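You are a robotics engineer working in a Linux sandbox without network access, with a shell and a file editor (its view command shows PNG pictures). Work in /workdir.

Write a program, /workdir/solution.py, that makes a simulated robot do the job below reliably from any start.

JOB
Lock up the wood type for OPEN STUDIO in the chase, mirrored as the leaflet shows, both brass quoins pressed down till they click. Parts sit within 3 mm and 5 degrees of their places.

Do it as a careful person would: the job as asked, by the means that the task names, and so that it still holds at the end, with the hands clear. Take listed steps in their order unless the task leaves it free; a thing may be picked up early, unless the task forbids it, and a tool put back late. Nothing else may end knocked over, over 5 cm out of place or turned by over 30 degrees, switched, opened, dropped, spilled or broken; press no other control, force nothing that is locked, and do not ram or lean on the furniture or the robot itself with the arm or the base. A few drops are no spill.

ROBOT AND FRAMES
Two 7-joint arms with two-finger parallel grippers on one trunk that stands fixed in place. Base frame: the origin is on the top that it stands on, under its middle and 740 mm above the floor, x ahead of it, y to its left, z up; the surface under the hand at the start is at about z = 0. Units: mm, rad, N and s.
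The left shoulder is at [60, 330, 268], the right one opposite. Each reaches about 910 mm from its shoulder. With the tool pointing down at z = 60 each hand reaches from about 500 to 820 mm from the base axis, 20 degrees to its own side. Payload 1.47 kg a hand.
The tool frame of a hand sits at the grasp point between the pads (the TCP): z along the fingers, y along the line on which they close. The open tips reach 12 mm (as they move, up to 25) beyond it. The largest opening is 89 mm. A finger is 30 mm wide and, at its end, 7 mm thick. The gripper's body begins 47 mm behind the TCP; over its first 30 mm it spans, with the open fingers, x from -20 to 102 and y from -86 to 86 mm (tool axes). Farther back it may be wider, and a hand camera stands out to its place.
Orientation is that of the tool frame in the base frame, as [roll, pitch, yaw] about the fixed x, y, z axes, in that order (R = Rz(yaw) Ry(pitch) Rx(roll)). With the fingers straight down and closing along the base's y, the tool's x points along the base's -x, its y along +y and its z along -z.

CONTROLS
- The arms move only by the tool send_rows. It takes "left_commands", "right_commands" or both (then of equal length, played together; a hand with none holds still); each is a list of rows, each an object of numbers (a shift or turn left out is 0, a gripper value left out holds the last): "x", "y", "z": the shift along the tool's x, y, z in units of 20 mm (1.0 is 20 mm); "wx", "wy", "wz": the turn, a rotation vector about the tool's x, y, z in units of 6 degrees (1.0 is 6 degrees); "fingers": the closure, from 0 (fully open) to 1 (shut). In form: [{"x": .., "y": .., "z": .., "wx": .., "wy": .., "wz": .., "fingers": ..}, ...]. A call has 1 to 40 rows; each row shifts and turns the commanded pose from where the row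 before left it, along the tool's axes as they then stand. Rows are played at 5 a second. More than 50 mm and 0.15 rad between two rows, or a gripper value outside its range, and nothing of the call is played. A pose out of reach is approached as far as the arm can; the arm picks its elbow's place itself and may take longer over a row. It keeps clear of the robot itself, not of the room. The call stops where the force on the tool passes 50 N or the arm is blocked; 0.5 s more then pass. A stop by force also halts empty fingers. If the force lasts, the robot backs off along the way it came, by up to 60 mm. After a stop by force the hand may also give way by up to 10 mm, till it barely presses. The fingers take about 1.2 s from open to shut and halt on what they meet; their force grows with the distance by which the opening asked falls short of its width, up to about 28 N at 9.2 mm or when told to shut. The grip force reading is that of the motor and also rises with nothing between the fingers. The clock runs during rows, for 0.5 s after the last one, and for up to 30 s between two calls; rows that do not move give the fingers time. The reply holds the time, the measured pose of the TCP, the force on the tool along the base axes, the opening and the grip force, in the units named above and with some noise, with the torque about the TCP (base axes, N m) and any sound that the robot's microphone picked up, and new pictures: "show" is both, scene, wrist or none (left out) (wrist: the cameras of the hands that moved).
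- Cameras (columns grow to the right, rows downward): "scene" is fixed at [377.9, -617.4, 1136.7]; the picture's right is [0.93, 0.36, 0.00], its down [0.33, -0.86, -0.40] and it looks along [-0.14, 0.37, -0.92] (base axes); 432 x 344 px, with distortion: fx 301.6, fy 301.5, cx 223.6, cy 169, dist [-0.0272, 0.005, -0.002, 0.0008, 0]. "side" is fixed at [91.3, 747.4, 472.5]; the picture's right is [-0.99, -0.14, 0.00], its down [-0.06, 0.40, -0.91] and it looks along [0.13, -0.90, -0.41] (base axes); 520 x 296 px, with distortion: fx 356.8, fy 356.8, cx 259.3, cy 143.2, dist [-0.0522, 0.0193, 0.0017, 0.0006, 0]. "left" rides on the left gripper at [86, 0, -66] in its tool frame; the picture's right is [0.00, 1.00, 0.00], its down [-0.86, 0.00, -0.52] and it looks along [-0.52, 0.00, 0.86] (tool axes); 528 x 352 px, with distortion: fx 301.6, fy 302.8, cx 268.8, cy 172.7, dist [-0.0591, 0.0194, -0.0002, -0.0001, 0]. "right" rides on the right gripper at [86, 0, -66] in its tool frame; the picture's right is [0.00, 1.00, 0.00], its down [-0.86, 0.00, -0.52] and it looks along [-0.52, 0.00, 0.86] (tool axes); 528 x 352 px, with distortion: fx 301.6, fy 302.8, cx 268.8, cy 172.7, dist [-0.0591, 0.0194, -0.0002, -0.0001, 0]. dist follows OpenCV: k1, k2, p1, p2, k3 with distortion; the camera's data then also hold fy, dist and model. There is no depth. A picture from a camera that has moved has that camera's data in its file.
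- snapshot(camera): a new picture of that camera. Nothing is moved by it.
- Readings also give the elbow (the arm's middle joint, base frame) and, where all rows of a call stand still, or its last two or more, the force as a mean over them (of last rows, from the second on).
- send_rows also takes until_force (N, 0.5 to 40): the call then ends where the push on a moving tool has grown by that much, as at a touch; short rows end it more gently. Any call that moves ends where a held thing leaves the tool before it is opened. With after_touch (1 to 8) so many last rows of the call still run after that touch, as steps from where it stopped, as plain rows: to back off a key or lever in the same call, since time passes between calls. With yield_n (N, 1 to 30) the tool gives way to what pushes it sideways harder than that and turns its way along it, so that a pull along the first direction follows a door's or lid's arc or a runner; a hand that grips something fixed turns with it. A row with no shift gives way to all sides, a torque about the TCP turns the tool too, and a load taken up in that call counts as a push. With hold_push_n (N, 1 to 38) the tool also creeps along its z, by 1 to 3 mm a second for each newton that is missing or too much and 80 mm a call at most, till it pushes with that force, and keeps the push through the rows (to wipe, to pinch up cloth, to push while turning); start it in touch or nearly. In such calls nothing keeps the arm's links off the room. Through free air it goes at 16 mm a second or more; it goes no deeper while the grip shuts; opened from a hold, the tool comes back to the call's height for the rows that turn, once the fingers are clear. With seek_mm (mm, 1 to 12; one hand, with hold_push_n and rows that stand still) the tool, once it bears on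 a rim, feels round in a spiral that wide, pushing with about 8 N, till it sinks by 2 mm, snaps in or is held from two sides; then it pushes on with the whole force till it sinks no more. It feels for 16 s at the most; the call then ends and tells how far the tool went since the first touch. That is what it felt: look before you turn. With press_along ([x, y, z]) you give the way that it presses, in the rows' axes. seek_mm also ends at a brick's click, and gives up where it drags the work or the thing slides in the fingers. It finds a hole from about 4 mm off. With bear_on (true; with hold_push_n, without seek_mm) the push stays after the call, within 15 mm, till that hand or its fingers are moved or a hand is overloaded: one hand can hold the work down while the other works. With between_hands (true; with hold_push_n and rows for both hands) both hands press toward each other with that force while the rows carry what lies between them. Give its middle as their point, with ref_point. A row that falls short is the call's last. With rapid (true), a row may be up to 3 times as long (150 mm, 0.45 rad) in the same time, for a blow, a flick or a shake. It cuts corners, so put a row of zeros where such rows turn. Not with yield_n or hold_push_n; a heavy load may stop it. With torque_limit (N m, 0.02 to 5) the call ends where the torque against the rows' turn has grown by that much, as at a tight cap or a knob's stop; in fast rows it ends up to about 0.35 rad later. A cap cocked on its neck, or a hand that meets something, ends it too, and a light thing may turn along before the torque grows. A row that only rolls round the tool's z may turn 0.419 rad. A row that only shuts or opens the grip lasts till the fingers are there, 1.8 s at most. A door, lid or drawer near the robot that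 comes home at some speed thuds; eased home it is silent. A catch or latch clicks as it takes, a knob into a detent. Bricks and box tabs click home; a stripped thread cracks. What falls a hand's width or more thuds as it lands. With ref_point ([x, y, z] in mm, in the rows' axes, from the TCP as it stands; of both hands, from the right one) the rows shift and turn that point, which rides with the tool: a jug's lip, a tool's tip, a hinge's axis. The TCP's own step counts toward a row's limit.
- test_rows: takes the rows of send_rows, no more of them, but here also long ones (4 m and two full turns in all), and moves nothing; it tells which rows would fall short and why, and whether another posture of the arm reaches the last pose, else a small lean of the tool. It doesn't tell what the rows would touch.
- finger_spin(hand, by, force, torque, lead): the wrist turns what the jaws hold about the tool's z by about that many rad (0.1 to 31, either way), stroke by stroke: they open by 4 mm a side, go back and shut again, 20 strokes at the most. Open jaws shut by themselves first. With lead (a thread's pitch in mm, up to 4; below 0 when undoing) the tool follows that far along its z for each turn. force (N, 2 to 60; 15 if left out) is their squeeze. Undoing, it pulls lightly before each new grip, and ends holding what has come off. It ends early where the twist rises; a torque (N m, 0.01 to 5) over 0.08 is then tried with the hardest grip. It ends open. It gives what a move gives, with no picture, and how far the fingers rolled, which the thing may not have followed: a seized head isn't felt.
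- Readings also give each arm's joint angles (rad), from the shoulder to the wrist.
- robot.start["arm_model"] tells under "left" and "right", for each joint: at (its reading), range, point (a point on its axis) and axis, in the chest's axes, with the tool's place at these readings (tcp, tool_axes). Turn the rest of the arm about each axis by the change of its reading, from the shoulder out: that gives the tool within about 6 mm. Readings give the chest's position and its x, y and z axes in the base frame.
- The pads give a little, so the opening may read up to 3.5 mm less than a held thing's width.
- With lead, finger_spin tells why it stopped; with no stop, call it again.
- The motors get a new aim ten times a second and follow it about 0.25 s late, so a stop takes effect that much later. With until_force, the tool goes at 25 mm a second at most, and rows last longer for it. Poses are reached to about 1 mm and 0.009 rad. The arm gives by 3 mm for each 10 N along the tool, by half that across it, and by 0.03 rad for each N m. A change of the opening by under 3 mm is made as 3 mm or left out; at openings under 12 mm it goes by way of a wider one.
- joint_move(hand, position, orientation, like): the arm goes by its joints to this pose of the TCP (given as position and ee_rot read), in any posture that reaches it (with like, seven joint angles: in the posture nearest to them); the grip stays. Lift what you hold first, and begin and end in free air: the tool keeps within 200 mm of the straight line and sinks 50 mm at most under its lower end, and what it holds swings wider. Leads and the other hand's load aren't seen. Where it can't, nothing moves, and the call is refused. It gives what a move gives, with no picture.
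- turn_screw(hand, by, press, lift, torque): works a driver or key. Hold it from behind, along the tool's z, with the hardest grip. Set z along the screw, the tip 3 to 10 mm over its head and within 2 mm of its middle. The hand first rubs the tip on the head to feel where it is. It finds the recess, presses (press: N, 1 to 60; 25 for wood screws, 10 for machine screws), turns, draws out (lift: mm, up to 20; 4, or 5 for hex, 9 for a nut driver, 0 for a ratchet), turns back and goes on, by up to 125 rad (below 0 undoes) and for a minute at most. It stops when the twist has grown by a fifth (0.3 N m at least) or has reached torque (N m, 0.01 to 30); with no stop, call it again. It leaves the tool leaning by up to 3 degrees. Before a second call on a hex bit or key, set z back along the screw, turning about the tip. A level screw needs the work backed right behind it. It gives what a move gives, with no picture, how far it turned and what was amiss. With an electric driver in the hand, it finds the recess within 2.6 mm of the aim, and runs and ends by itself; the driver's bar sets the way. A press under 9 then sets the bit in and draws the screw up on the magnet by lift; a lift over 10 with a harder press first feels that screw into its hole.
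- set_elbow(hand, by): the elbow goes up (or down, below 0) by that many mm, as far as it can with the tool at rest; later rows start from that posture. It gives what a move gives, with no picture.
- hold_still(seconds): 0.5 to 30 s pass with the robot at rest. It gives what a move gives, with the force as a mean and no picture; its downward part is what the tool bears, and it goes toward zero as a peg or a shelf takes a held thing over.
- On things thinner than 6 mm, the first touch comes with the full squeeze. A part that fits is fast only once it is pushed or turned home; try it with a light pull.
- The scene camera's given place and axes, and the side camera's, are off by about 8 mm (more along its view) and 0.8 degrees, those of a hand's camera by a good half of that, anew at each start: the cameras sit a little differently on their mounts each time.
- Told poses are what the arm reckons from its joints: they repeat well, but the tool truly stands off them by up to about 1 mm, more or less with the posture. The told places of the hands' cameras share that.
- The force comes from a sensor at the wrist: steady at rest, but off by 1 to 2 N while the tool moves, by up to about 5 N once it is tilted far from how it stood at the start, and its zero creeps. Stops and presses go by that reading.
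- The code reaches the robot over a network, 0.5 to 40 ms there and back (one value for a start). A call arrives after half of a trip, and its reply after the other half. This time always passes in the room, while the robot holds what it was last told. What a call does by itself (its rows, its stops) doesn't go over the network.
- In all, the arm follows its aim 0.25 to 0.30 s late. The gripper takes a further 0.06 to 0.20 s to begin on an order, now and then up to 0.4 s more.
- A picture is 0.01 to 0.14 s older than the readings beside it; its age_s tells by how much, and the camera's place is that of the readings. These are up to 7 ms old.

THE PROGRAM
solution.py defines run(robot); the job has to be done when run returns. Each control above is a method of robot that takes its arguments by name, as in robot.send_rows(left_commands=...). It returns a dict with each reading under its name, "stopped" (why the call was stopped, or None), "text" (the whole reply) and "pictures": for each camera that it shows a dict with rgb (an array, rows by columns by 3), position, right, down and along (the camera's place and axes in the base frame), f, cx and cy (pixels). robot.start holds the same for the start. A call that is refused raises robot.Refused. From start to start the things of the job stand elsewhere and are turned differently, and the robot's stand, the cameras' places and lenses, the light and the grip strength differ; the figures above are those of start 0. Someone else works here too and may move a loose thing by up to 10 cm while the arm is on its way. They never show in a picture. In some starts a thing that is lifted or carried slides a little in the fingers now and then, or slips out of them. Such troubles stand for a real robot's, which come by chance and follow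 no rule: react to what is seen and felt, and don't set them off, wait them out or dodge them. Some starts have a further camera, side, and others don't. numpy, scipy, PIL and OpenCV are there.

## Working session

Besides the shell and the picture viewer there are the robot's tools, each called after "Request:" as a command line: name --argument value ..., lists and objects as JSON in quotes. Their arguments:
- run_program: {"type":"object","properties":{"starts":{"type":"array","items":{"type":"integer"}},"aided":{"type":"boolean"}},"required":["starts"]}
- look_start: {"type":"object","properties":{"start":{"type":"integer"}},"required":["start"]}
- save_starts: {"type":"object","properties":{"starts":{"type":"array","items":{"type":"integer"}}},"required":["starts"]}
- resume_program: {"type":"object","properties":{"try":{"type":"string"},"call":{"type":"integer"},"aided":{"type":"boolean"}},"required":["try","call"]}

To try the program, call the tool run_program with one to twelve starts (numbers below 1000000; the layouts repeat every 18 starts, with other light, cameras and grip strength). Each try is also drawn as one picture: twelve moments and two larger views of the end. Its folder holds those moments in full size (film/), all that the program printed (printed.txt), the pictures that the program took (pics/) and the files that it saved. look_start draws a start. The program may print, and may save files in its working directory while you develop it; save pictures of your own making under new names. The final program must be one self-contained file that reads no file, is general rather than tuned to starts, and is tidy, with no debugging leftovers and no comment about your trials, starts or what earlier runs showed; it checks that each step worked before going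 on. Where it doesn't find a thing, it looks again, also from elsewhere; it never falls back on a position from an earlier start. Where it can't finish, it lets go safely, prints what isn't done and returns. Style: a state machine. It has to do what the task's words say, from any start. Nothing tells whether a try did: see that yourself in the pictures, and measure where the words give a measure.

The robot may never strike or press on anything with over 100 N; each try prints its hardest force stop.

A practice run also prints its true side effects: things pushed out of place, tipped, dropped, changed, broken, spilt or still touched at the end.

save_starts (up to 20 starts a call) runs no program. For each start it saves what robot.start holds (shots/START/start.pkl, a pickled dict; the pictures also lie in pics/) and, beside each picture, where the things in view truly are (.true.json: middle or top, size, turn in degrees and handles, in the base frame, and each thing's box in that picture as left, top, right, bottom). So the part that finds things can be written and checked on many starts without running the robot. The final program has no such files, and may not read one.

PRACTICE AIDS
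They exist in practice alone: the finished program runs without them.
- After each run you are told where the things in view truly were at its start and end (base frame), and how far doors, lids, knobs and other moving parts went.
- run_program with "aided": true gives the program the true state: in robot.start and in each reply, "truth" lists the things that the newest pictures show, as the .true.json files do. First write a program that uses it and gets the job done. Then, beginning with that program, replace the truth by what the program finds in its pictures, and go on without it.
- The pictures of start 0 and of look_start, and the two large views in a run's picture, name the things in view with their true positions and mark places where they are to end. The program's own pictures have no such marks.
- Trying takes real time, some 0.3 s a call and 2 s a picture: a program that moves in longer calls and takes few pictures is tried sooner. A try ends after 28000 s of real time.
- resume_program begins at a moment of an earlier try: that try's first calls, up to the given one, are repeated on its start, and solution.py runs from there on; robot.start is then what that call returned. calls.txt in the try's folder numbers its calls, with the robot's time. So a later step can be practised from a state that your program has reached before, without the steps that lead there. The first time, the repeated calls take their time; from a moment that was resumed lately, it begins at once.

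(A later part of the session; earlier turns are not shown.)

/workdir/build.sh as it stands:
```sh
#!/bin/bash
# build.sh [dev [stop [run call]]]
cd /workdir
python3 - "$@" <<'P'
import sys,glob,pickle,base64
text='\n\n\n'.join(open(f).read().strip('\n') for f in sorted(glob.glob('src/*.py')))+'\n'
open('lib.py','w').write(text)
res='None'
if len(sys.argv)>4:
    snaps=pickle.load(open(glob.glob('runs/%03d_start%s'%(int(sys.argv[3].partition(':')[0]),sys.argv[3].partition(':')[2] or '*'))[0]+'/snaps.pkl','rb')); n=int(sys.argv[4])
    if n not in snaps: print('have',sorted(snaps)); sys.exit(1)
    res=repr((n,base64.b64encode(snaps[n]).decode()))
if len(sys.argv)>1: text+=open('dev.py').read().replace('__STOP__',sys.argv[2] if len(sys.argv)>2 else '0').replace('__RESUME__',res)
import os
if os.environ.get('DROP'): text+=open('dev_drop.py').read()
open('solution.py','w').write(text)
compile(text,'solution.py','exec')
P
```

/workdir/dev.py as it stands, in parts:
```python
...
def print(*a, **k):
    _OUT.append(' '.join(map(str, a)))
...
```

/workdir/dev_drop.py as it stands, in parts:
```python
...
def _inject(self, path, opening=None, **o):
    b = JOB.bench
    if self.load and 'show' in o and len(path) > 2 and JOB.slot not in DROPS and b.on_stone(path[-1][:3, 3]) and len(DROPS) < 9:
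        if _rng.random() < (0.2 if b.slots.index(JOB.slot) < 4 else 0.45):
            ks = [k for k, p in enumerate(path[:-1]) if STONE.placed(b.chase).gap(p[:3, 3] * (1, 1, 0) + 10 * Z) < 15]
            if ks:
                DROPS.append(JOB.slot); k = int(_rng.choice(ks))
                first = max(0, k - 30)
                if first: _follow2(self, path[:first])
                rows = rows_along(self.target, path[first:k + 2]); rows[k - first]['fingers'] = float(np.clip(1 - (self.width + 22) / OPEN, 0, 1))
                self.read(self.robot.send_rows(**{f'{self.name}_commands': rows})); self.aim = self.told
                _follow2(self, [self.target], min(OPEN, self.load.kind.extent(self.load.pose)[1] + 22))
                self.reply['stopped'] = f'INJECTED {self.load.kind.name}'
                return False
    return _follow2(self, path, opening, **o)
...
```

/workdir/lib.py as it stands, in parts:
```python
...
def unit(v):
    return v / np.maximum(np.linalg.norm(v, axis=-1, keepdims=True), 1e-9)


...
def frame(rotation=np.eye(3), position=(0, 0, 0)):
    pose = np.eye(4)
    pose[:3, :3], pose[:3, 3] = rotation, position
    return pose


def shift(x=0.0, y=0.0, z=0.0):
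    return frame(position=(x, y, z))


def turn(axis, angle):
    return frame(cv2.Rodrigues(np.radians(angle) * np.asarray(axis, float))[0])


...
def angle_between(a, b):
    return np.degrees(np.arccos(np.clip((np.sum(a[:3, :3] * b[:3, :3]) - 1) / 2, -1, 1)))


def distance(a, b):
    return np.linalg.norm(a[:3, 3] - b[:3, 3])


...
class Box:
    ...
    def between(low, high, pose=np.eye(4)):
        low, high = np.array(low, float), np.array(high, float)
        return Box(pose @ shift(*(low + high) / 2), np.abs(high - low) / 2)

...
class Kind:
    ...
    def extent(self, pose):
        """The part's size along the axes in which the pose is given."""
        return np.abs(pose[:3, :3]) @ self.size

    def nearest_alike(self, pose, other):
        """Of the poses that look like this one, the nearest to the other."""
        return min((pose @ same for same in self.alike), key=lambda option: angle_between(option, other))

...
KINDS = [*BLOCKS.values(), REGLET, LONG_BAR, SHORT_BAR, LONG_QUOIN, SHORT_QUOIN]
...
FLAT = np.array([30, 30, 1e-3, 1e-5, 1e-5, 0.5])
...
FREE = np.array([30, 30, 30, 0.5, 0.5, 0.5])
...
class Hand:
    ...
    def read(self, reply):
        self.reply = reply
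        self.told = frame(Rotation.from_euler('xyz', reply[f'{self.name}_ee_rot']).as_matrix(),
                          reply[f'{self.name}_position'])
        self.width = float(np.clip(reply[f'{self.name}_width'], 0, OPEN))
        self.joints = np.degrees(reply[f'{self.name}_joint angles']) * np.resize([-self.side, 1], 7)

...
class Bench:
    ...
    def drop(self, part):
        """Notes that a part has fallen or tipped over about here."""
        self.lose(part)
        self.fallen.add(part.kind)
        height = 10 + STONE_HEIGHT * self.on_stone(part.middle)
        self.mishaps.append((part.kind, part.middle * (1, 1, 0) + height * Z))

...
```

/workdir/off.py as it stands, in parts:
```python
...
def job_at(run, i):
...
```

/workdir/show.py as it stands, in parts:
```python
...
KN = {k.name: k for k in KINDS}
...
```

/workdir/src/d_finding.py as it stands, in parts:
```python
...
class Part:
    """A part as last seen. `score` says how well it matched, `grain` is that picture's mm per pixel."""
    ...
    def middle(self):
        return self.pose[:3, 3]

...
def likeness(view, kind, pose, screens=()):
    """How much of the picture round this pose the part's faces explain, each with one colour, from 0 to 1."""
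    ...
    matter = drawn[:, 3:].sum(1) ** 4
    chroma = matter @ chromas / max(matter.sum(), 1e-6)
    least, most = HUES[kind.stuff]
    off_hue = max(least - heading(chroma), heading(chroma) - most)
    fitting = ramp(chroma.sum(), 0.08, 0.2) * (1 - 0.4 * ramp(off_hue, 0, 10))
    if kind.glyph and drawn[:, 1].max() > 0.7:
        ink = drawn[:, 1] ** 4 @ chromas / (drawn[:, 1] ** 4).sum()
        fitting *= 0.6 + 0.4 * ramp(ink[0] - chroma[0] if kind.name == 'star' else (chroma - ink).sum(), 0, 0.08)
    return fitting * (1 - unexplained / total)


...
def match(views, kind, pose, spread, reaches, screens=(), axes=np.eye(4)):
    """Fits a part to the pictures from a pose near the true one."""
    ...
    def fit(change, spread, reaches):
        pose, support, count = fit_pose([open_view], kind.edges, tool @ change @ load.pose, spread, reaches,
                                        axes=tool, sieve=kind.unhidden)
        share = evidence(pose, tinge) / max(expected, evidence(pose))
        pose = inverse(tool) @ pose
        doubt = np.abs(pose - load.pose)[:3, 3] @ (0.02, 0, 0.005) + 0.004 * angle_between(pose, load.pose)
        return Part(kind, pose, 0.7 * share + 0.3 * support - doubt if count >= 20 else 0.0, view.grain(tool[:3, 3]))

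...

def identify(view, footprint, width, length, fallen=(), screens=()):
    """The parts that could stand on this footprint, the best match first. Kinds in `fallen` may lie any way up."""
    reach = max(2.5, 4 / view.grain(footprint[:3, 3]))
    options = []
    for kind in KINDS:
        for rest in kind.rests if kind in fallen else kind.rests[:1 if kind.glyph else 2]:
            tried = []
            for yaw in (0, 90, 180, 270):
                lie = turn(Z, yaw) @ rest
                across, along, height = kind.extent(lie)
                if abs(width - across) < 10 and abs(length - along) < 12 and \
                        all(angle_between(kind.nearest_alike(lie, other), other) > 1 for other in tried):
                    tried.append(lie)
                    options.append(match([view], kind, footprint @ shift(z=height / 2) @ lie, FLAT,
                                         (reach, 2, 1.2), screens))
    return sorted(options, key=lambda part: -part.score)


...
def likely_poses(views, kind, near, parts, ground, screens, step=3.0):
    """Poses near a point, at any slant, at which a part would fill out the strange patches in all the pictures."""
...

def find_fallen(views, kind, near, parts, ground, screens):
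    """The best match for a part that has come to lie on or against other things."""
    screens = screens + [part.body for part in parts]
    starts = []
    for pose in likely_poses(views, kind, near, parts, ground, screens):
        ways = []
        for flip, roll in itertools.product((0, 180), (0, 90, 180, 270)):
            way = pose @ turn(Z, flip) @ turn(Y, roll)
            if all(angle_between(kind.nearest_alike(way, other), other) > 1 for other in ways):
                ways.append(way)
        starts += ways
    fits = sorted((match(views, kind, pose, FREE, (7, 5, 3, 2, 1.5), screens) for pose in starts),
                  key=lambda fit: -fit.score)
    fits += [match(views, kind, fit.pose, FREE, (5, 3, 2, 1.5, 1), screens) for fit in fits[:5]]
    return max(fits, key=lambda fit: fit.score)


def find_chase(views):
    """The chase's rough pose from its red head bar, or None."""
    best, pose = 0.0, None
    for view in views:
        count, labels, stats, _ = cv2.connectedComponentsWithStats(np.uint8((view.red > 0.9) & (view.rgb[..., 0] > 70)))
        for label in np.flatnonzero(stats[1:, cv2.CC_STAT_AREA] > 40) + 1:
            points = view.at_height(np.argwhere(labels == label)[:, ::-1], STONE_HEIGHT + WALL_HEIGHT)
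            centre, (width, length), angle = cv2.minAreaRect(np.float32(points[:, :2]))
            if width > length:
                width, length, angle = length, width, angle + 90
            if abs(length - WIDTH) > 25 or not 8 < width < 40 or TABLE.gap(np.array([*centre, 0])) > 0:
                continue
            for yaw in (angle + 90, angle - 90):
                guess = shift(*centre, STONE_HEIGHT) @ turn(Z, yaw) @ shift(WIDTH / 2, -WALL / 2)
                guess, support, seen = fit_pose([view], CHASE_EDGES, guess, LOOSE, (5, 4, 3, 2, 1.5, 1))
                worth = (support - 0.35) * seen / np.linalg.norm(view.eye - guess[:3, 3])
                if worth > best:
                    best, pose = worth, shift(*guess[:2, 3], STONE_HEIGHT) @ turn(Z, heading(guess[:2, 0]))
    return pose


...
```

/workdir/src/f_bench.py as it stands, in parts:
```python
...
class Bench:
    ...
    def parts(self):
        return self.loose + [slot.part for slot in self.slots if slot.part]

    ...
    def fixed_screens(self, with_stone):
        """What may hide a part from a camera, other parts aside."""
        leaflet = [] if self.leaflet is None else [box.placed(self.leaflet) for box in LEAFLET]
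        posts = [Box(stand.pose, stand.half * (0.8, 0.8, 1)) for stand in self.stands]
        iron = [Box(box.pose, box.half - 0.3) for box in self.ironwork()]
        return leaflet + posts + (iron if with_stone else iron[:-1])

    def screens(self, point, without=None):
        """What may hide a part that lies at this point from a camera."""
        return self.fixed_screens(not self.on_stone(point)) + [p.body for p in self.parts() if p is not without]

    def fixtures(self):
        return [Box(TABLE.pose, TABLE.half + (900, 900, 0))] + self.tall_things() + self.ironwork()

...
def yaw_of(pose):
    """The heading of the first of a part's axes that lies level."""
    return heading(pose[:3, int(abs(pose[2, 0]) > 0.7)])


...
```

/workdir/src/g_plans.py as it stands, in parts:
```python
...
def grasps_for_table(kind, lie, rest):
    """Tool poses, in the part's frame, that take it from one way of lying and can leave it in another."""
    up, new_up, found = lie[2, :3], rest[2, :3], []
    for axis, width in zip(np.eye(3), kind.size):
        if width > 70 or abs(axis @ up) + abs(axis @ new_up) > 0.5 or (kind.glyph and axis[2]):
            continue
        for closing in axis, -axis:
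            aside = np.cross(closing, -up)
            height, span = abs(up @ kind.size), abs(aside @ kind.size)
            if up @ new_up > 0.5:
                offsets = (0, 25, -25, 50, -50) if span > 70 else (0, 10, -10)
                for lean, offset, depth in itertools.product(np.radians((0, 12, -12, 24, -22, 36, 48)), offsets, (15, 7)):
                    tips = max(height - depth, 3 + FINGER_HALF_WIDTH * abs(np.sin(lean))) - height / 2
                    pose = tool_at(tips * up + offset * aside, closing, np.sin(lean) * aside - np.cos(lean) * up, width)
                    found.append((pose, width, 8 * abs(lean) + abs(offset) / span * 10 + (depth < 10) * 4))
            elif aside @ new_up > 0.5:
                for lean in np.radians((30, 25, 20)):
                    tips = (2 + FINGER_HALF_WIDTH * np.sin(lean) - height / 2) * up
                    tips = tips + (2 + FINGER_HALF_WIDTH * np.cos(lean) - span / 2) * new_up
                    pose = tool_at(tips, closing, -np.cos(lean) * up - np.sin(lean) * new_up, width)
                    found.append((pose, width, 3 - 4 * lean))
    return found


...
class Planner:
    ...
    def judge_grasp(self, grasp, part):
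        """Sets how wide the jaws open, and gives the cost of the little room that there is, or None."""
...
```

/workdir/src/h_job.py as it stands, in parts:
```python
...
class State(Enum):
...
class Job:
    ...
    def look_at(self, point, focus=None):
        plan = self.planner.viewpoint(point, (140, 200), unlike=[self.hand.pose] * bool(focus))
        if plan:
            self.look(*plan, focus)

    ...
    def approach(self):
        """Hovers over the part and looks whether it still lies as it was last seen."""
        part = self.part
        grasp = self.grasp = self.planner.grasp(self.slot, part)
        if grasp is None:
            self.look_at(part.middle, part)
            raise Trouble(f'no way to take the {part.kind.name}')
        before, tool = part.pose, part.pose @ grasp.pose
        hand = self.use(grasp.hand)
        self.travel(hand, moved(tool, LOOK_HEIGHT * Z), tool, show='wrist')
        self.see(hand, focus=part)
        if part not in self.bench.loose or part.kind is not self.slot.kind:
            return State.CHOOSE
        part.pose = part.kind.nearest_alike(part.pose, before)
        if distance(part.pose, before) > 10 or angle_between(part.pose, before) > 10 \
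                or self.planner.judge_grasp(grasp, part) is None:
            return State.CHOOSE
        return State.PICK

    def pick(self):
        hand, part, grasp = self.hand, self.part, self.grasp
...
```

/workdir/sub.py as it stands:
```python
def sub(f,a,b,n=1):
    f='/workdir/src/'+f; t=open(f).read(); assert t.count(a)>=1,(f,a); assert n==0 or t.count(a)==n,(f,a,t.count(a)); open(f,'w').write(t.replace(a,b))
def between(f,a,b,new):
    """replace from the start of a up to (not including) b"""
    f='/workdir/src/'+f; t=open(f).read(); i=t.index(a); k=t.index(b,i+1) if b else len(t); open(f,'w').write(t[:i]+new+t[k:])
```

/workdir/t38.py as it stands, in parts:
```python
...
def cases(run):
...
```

View /workdir/v/show.png

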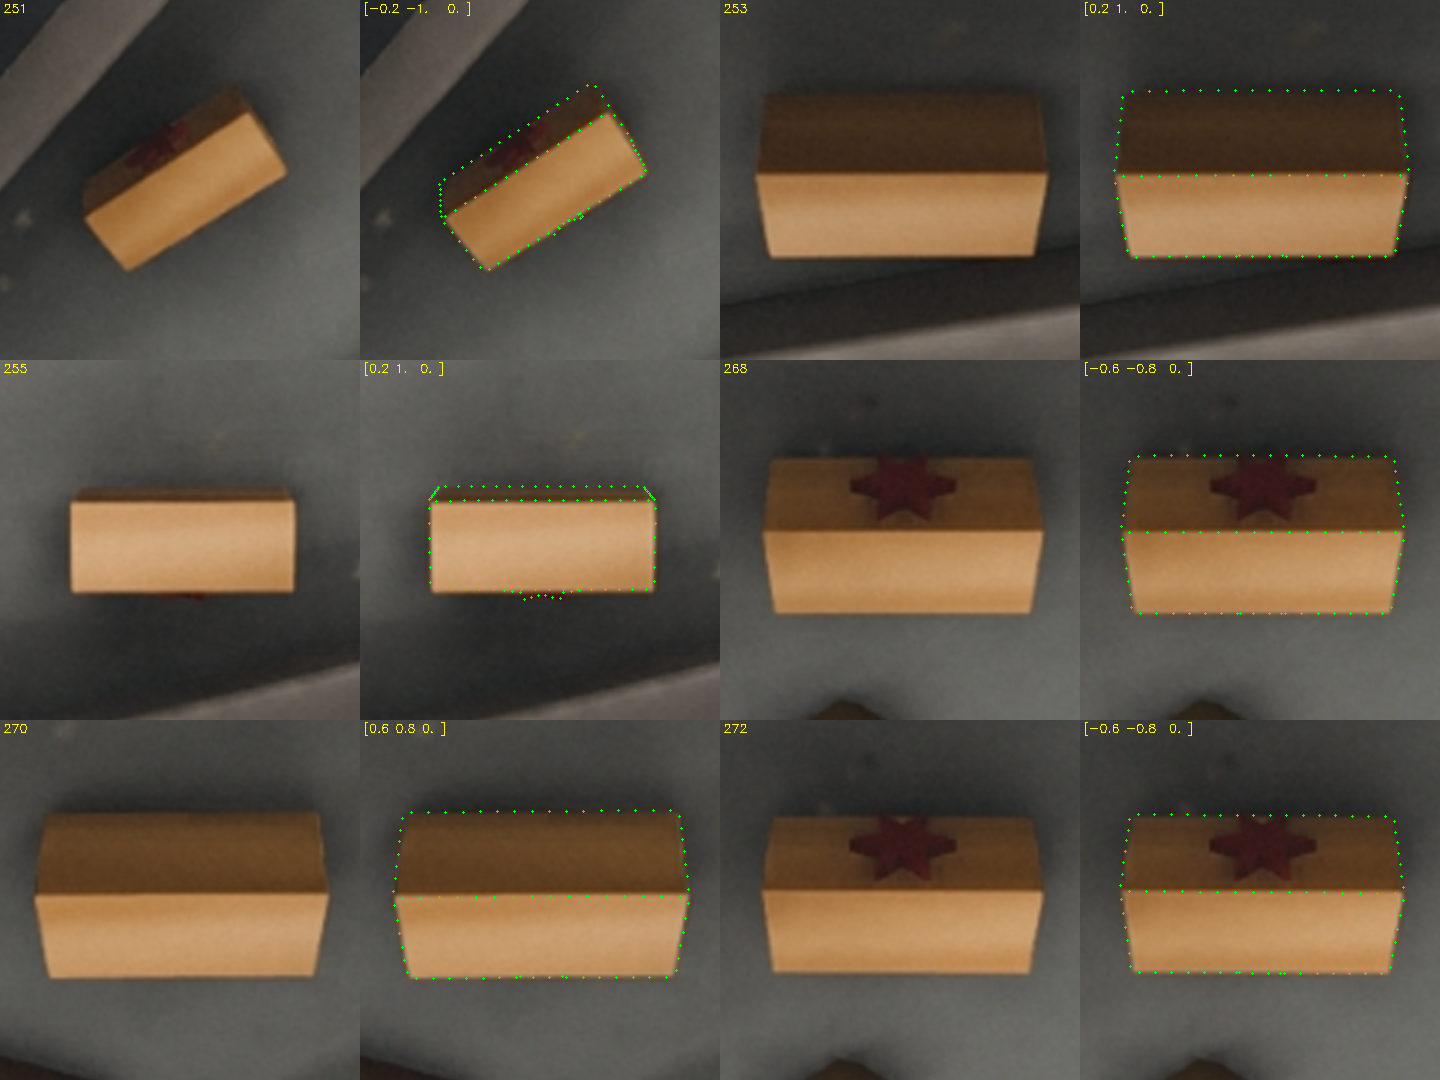

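```bash
cd /workdir && python3 - <<'E'
from sub import *
sub('d_finding.py','''    return fitting * (1 - unexplained / total)
''','''    if kind.glyph and pose[2, 2] < 0.8:
        # A letter on a shaded side hardly shows but by its lack of the wood's colour.
        fitting *= max(0.0, 1 - 2 * matter @ (1 - view.warm[window][use]) / max(matter.sum(), 1e-6))
    return fitting * (1 - unexplained / total)
''')
E
./build.sh; cat > t41.py <<'E'
from off import *
for n in (249,252,255,268,270,272):
    j,e,v=job_at('24:44',f'n{n}'); b=j.bench; p=min([p for p in b.loose if p.kind.name=='star'],key=lambda p:distance(p.pose,e['tool']),default=None)
    if p is None or distance(p.pose,e['tool'])>200: p=Part(KN['star'],shift(365,-341,10.8)@turn(Z,-12)@turn(Z,90)@turn(Y,90))
    w,l,_=p.kind.extent(turn(Z,-yaw_of(p.pose))@p.pose)
    o=identify(v,shift(*p.middle[:2],0)@turn(Z,yaw_of(p.pose)),w,l,b.fallen|{KN['star']},b.screens(p.middle,p))
    print(n,[(q.kind.name,q.pose[:3,2].round(1).tolist(),round(float(q.score),2)) for q in o[:4]])
E
python3 t41.py; cat > t42.py <<'E'
from t38 import *
for r,j,views,fs in cases('24:46'):
    if r['n']!=585: continue
    b=j.bench;k=KN[r['kind']]; sc=b.fixed_screens(True)+[p.body for p in b.parts()]
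    for pose in likely_poses(views,k,r['near'],b.parts(),b.fixtures(),sc):
        side=unit(np.cross(pose[:3,1],Z)); lev=frame(np.array([side,pose[:3,1],np.cross(side,pose[:3,1])]).T,pose[:3,3])
        for s,sp in (pose,FREE),(lev,FREE):
            f=match(views,k,s,sp,(7,5,3,2,1.5),sc); print(s[:3,3],s[2,:3].round(2).tolist(),'->',f.middle,f.pose[2,:3].round(2).tolist(),round(f.score,2),[round(likeness(v,k,f.pose,sc),2) for v in views])
E
python3 t42.py
```

```text
249 [('star', [-0.2, -1.0, 0.0], 0.82), ('star', [0.2, 1.0, -0.0], 0.82), ('star', [-0.0, 0.0, -1.0], 0.75), ('P', [0.2, 1.0, 0.0], 0.74)]
252 [('star', [0.2, 1.0, 0.0], 0.89), ('star', [-0.0, -0.0, -1.0], 0.78), ('I', [0.0, 0.0, 1.0], 0.67), ('P', [-0.2, -1.0, 0.0], 0.65)]
255 [('star', [0.2, 1.0, 0.0], 0.89), ('star', [-0.2, -1.0, 0.0], 0.85), ('star', [0.0, 0.0, -1.0], 0.77), ('P', [-0.2, -1.0, 0.0], 0.74)]
268 [('star', [0.6, 0.8, -0.0], 0.88), ('star', [-0.6, -0.8, 0.0], 0.77), ('star', [0.0, 0.0, -1.0], 0.66), ('E', [-0.0, -0.0, 1.0], 0.66)]
270 [('star', [0.6, 0.8, 0.0], 0.9), ('star', [-0.0, -0.0, -1.0], 0.79), ('E', [0.0, 0.0, 1.0], 0.67), ('star', [-0.6, -0.8, -0.0], 0.66)]
272 [('star', [0.6, 0.8, -0.0], 0.89), ('star', [-0.6, -0.8, 0.0], 0.77), ('star', [0.0, 0.0, -1.0], 0.67), ('E', [-0.0, -0.0, 1.0], 0.66)]
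[312.1 -20.2  40.6] [-0.89, -0.05, -0.46] -> [308.9 -18.3  39.3] [-0.9, -0.06, -0.42] 0.68 [np.float64(0.88), np.float64(0.68), np.float64(0.74)]
[312.1 -20.2  40.6] [-0.0, -0.05, 1.0] -> [311.7 -17.1  36.3] [-0.08, -0.11, 0.99] 0.79 [np.float64(0.82), np.float64(0.88), np.float64(0.91)]
[311.9 -15.1  40.1] [0.59, 0.08, -0.8] -> [311.9 -17.8  38.9] [0.61, 0.09, -0.78] 0.43 [np.float64(0.51), np.float64(0.38), np.float64(0.49)]
[311.9 -15.1  40.1] [0.0, 0.08, 1.0] -> [311.7 -17.1  36.3] [0.08, 0.11, 0.99] 0.79 [np.float64(0.82), np.float64(0.88), np.float64(0.91)]
[312.2 -15.3  40.2] [-0.89, 0.07, 0.45] -> [309.5 -17.8  39.4] [-0.92, 0.08, 0.38] 0.68 [np.float64(0.88), np.float64(0.66), np.float64(0.77)]
[312.2 -15.3  40.2] [0.0, 0.07, 1.0] -> [311.8 -17.1  36.3] [0.08, 0.11, 0.99] 0.79 [np.float64(0.82), np.float64(0.87), np.float64(0.91)]
[312.  -20.8  40.6] [0.6, -0.07, 0.8] -> [311.8 -17.8  38.9] [0.63, -0.09, 0.77] 0.43 [np.float64(0.52), np.float64(0.37), np.float64(0.49)]
[312.  -20.8  40.6] [-0.0, -0.07, 1.0] -> [311.8 -17.1  36.3] [-0.08, -0.11, 0.99] 0.79 [np.float64(0.82), np.float64(0.88), np.float64(0.91)]
[312.2  -9.8  40. ] [-0.83, 0.07, -0.56] -> [311.9 -17.7  39.1] [-0.79, 0.08, -0.6] 0.43 [np.float64(0.5), np.float64(0.38), np.float64(0.48)]
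[312.2  -9.8  40. ] [0.0, 0.07, 1.0] -> [311.8 -17.1  36.3] [0.07, 0.11, 0.99] 0.79 [np.float64(0.82), np.float64(0.88), np.float64(0.91)]
[311.9  -7.1  39.9] [0.88, -0.09, 0.46] -> [309.2 -17.9  39.9] [0.91, -0.07, 0.42] 0.67 [np.float64(0.88), np.float64(0.67), np.float64(0.74)]
[311.9  -7.1  39.9] [-0.0, -0.09, 1.0] -> [311.7 -17.1  36.3] [-0.08, -0.11, 0.99] 0.79 [np.float64(0.82), np.float64(0.88), np.float64(0.91)]
[312.  -26.7  41.1] [-0.87, 0.05, 0.49] -> [309.5 -17.9  38.9] [-0.93, 0.07, 0.35] 0.69 [np.float64(0.87), np.float64(0.71), np.float64(0.8)]
[312.  -26.7  41.1] [0.0, 0.05, 1.0] -> [311.8 -17.1  36.3] [0.08, 0.11, 0.99] 0.79 [np.float64(0.82), np.float64(0.88), np.float64(0.91)]
[311.9  -3.1  39. ] [-0.64, -0.06, -0.76] -> [311.1  -7.2  39.7] [-0.56, -0.1, -0.82] 0.4 [np.float64(0.49), np.float64(0.34), np.float64(0.46)]
[311.9  -3.1  39. ] [-0.0, -0.06, 1.0] -> [311.6  -7.1  35.4] [-0.06, -0.11, 0.99] 0.72 [np.float64(0.77), np.float64(0.81), np.float64(0.88)]
```

```bash
cd /workdir && python3 - <<'E'
from sub import *
between('d_finding.py','def find_fallen(','def find_chase(','''def unlike_poses(kind, poses):
    """The poses, less those that look like an earlier one."""
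    kept = []
    for pose in poses:
        if all(distance(pose, other) > 2 or angle_between(kind.nearest_alike(pose, other), other) > 3 for other in kept):
            kept.append(pose)
    return kept


def find_fallen(views, kind, near, parts, ground, screens):
    """The best match for a part that has come to lie on or against other things."""
    screens = screens + [part.body for part in parts]
    poses = likely_poses(views, kind, near, parts, ground, screens)
    if kind.size[1] > 100:
        # How a bar is rolled hardly shows in its outline; mostly it is level across.
        poses += [pose @ turn(Y, np.degrees(np.arctan2(pose[2, 0], pose[2, 2]))) for pose in poses]
    starts = [pose @ turn(Z, flip) @ turn(Y, roll) for pose in poses for flip in (0, 180) for roll in (0, 90, 180, 270)]
    fits = [match(views, kind, pose, FREE, (7, 5, 3, 2, 1.5), screens) for pose in unlike_poses(kind, starts)]
    fits.sort(key=lambda fit: -fit.score)
    fits += [match(views, kind, fit.pose, FREE, (5, 3, 2, 1.5, 1), screens) for fit in fits[:5]]
    return max(fits, key=lambda fit: fit.score)


''')
between('d_finding.py','''    options = []
    for kind in KINDS:''','''    return sorted(options''','''    options = []
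    for kind in KINDS:
        rests = kind.rests if kind in fallen else kind.rests[:1 if kind.glyph else 2]
        lies = [turn(Z, yaw) @ rest for rest in rests for yaw in (0, 90, 180, 270)]
        lies = [lie for lie in lies if (np.abs(kind.extent(lie)[:2] - (width, length)) < (10, 12)).all()]
        options += [match([view], kind, footprint @ shift(z=kind.extent(lie)[2] / 2) @ lie, FLAT, (reach, 2, 1.2), screens)
                    for lie in unlike_poses(kind, lies)]
''')
# move unlike_poses before identify
t=open('src/d_finding.py').read(); i=t.index('def unlike_poses'); k=t.index('def find_fallen'); blk=t[i:k]; t=t[:i]+t[k:]; t=t.replace('def identify(',blk+'def identify('); open('src/d_finding.py','w').write(t)
sub('g_plans.py',"offsets = (0, 25, -25, 50, -50) if span > 70 else (0, 10, -10)","offsets = np.array([0, 0.16, -0.16, 0.3, -0.3, 0.41, -0.41] if span > 70 else [0, 0.25, -0.25]) * span")
sub('h_job.py','''        if grasp is None:
            self.look_at(part.middle, part)
''','''        if grasp is None:
            if part.perched:
                self.bench.drop(part)
            else:
                self.look_at(part.middle, part)
''')
sub('h_job.py','''                or self.planner.judge_grasp(grasp, part) is None:
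            return State.CHOOSE
''','''                or self.planner.judge_grasp(grasp, part) is None:
            if self.slot.tries > 4:
                self.planner.barred.append((hand, tool))
            return State.CHOOSE
''')
s=open('dev_drop.py').read().replace("(0.2 if b.slots.index(JOB.slot) < 4 else 0.45)","(0.12 if b.slots.index(JOB.slot) < 5 else 0.35 if JOB.slot.kind.glyph else 0.65)"); open('dev_drop.py','w').write(s)
E
python3 -c "
from lib import *
p=shift(1,2,3)@turn(Z,30)@turn(X,10)@turn(Y,25); q=p@turn(Y,np.degrees(np.arctan2(p[2,0],p[2,2]))); print(q[2])"
DROP=1 ./build.sh dev 0; OMP_NUM_THREADS=1 python3 t38.py 24:45 24:46; python3 t41.py; python3 dry.py 1 2>&1 | cut -c1-400
```

```text
[-3.96173296e-18  1.73648178e-01  9.84807753e-01  3.00000000e+00]
24:45 400 I [320.8  -3.8  46.4] [-0.1, -0.73, 0.68] 0.84 5s grasp ('right', 13, True)
24:45 488 long bar [ 401.7 -150.8   17.4] [0.08, -0.12, 0.99] 0.78 9s grasp ('right', 18, False)
24:45 629 short quoin [435.4 -33.1  53.8] [-0.03, -0.0, 1.0] 0.85 5s grasp ('right', 15, False)
24:46 141 E [ 420.4 -152.5   12.2] [0.02, 0.02, -1.0] 0.65 7s grasp ('right', 50, True)
24:46 295 reglet [370.8  93.   35.6] [0.99, -0.12, -0.06] 0.89 9s grasp ('right', 18, False)
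24:46 349 S [361.  -50.2  41.4] [-0.02, 0.42, 0.91] 0.87 6s grasp ('right', 50, False)
24:46 511 O [313.   96.7  43.6] [0.93, 0.36, 0.07] 0.82 6s grasp ('right', 50, True)
24:46 585 long bar [311.7 -17.2  36.2] [0.09, 0.11, 0.99] 0.79 9s grasp ('left', 18, True)
249 [('star', [-0.2, -1.0, 0.0], 0.82), ('star', [0.2, 1.0, -0.0], 0.82), ('star', [-0.0, 0.0, -1.0], 0.75), ('P', [0.2, 1.0, 0.0], 0.74)]
252 [('star', [0.2, 1.0, 0.0], 0.89), ('star', [-0.0, -0.0, -1.0], 0.78), ('I', [0.0, 0.0, 1.0], 0.67), ('P', [-0.2, -1.0, 0.0], 0.65)]
255 [('star', [0.2, 1.0, 0.0], 0.89), ('star', [-0.2, -1.0, 0.0], 0.85), ('star', [0.0, 0.0, -1.0], 0.77), ('P', [-0.2, -1.0, 0.0], 0.74)]
268 [('star', [0.6, 0.8, -0.0], 0.88), ('star', [-0.6, -0.8, 0.0], 0.77), ('star', [0.0, 0.0, -1.0], 0.66), ('E', [-0.0, -0.0, 1.0], 0.66)]
270 [('star', [0.6, 0.8, 0.0], 0.9), ('star', [-0.0, -0.0, -1.0], 0.79), ('E', [0.0, 0.0, 1.0], 0.67), ('star', [-0.6, -0.8, -0.0], 0.66)]
272 [('star', [0.6, 0.8, -0.0], 0.89), ('star', [-0.6, -0.8, 0.0], 0.77), ('star', [0.0, 0.0, -1.0], 0.67), ('E', [-0.0, -0.0, 1.0], 0.66)]
1 [367 -69] star:l/L O:r/Rs P:l/L E:rar/Rs N:l/L star:r/Rs reglet:lm/L S:l/L T:l/L U:l/Ls D:r/Rs I:r/Rs O:l/L long bar:r/L short bar:l/L long quoin:- short quoin:larar
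```

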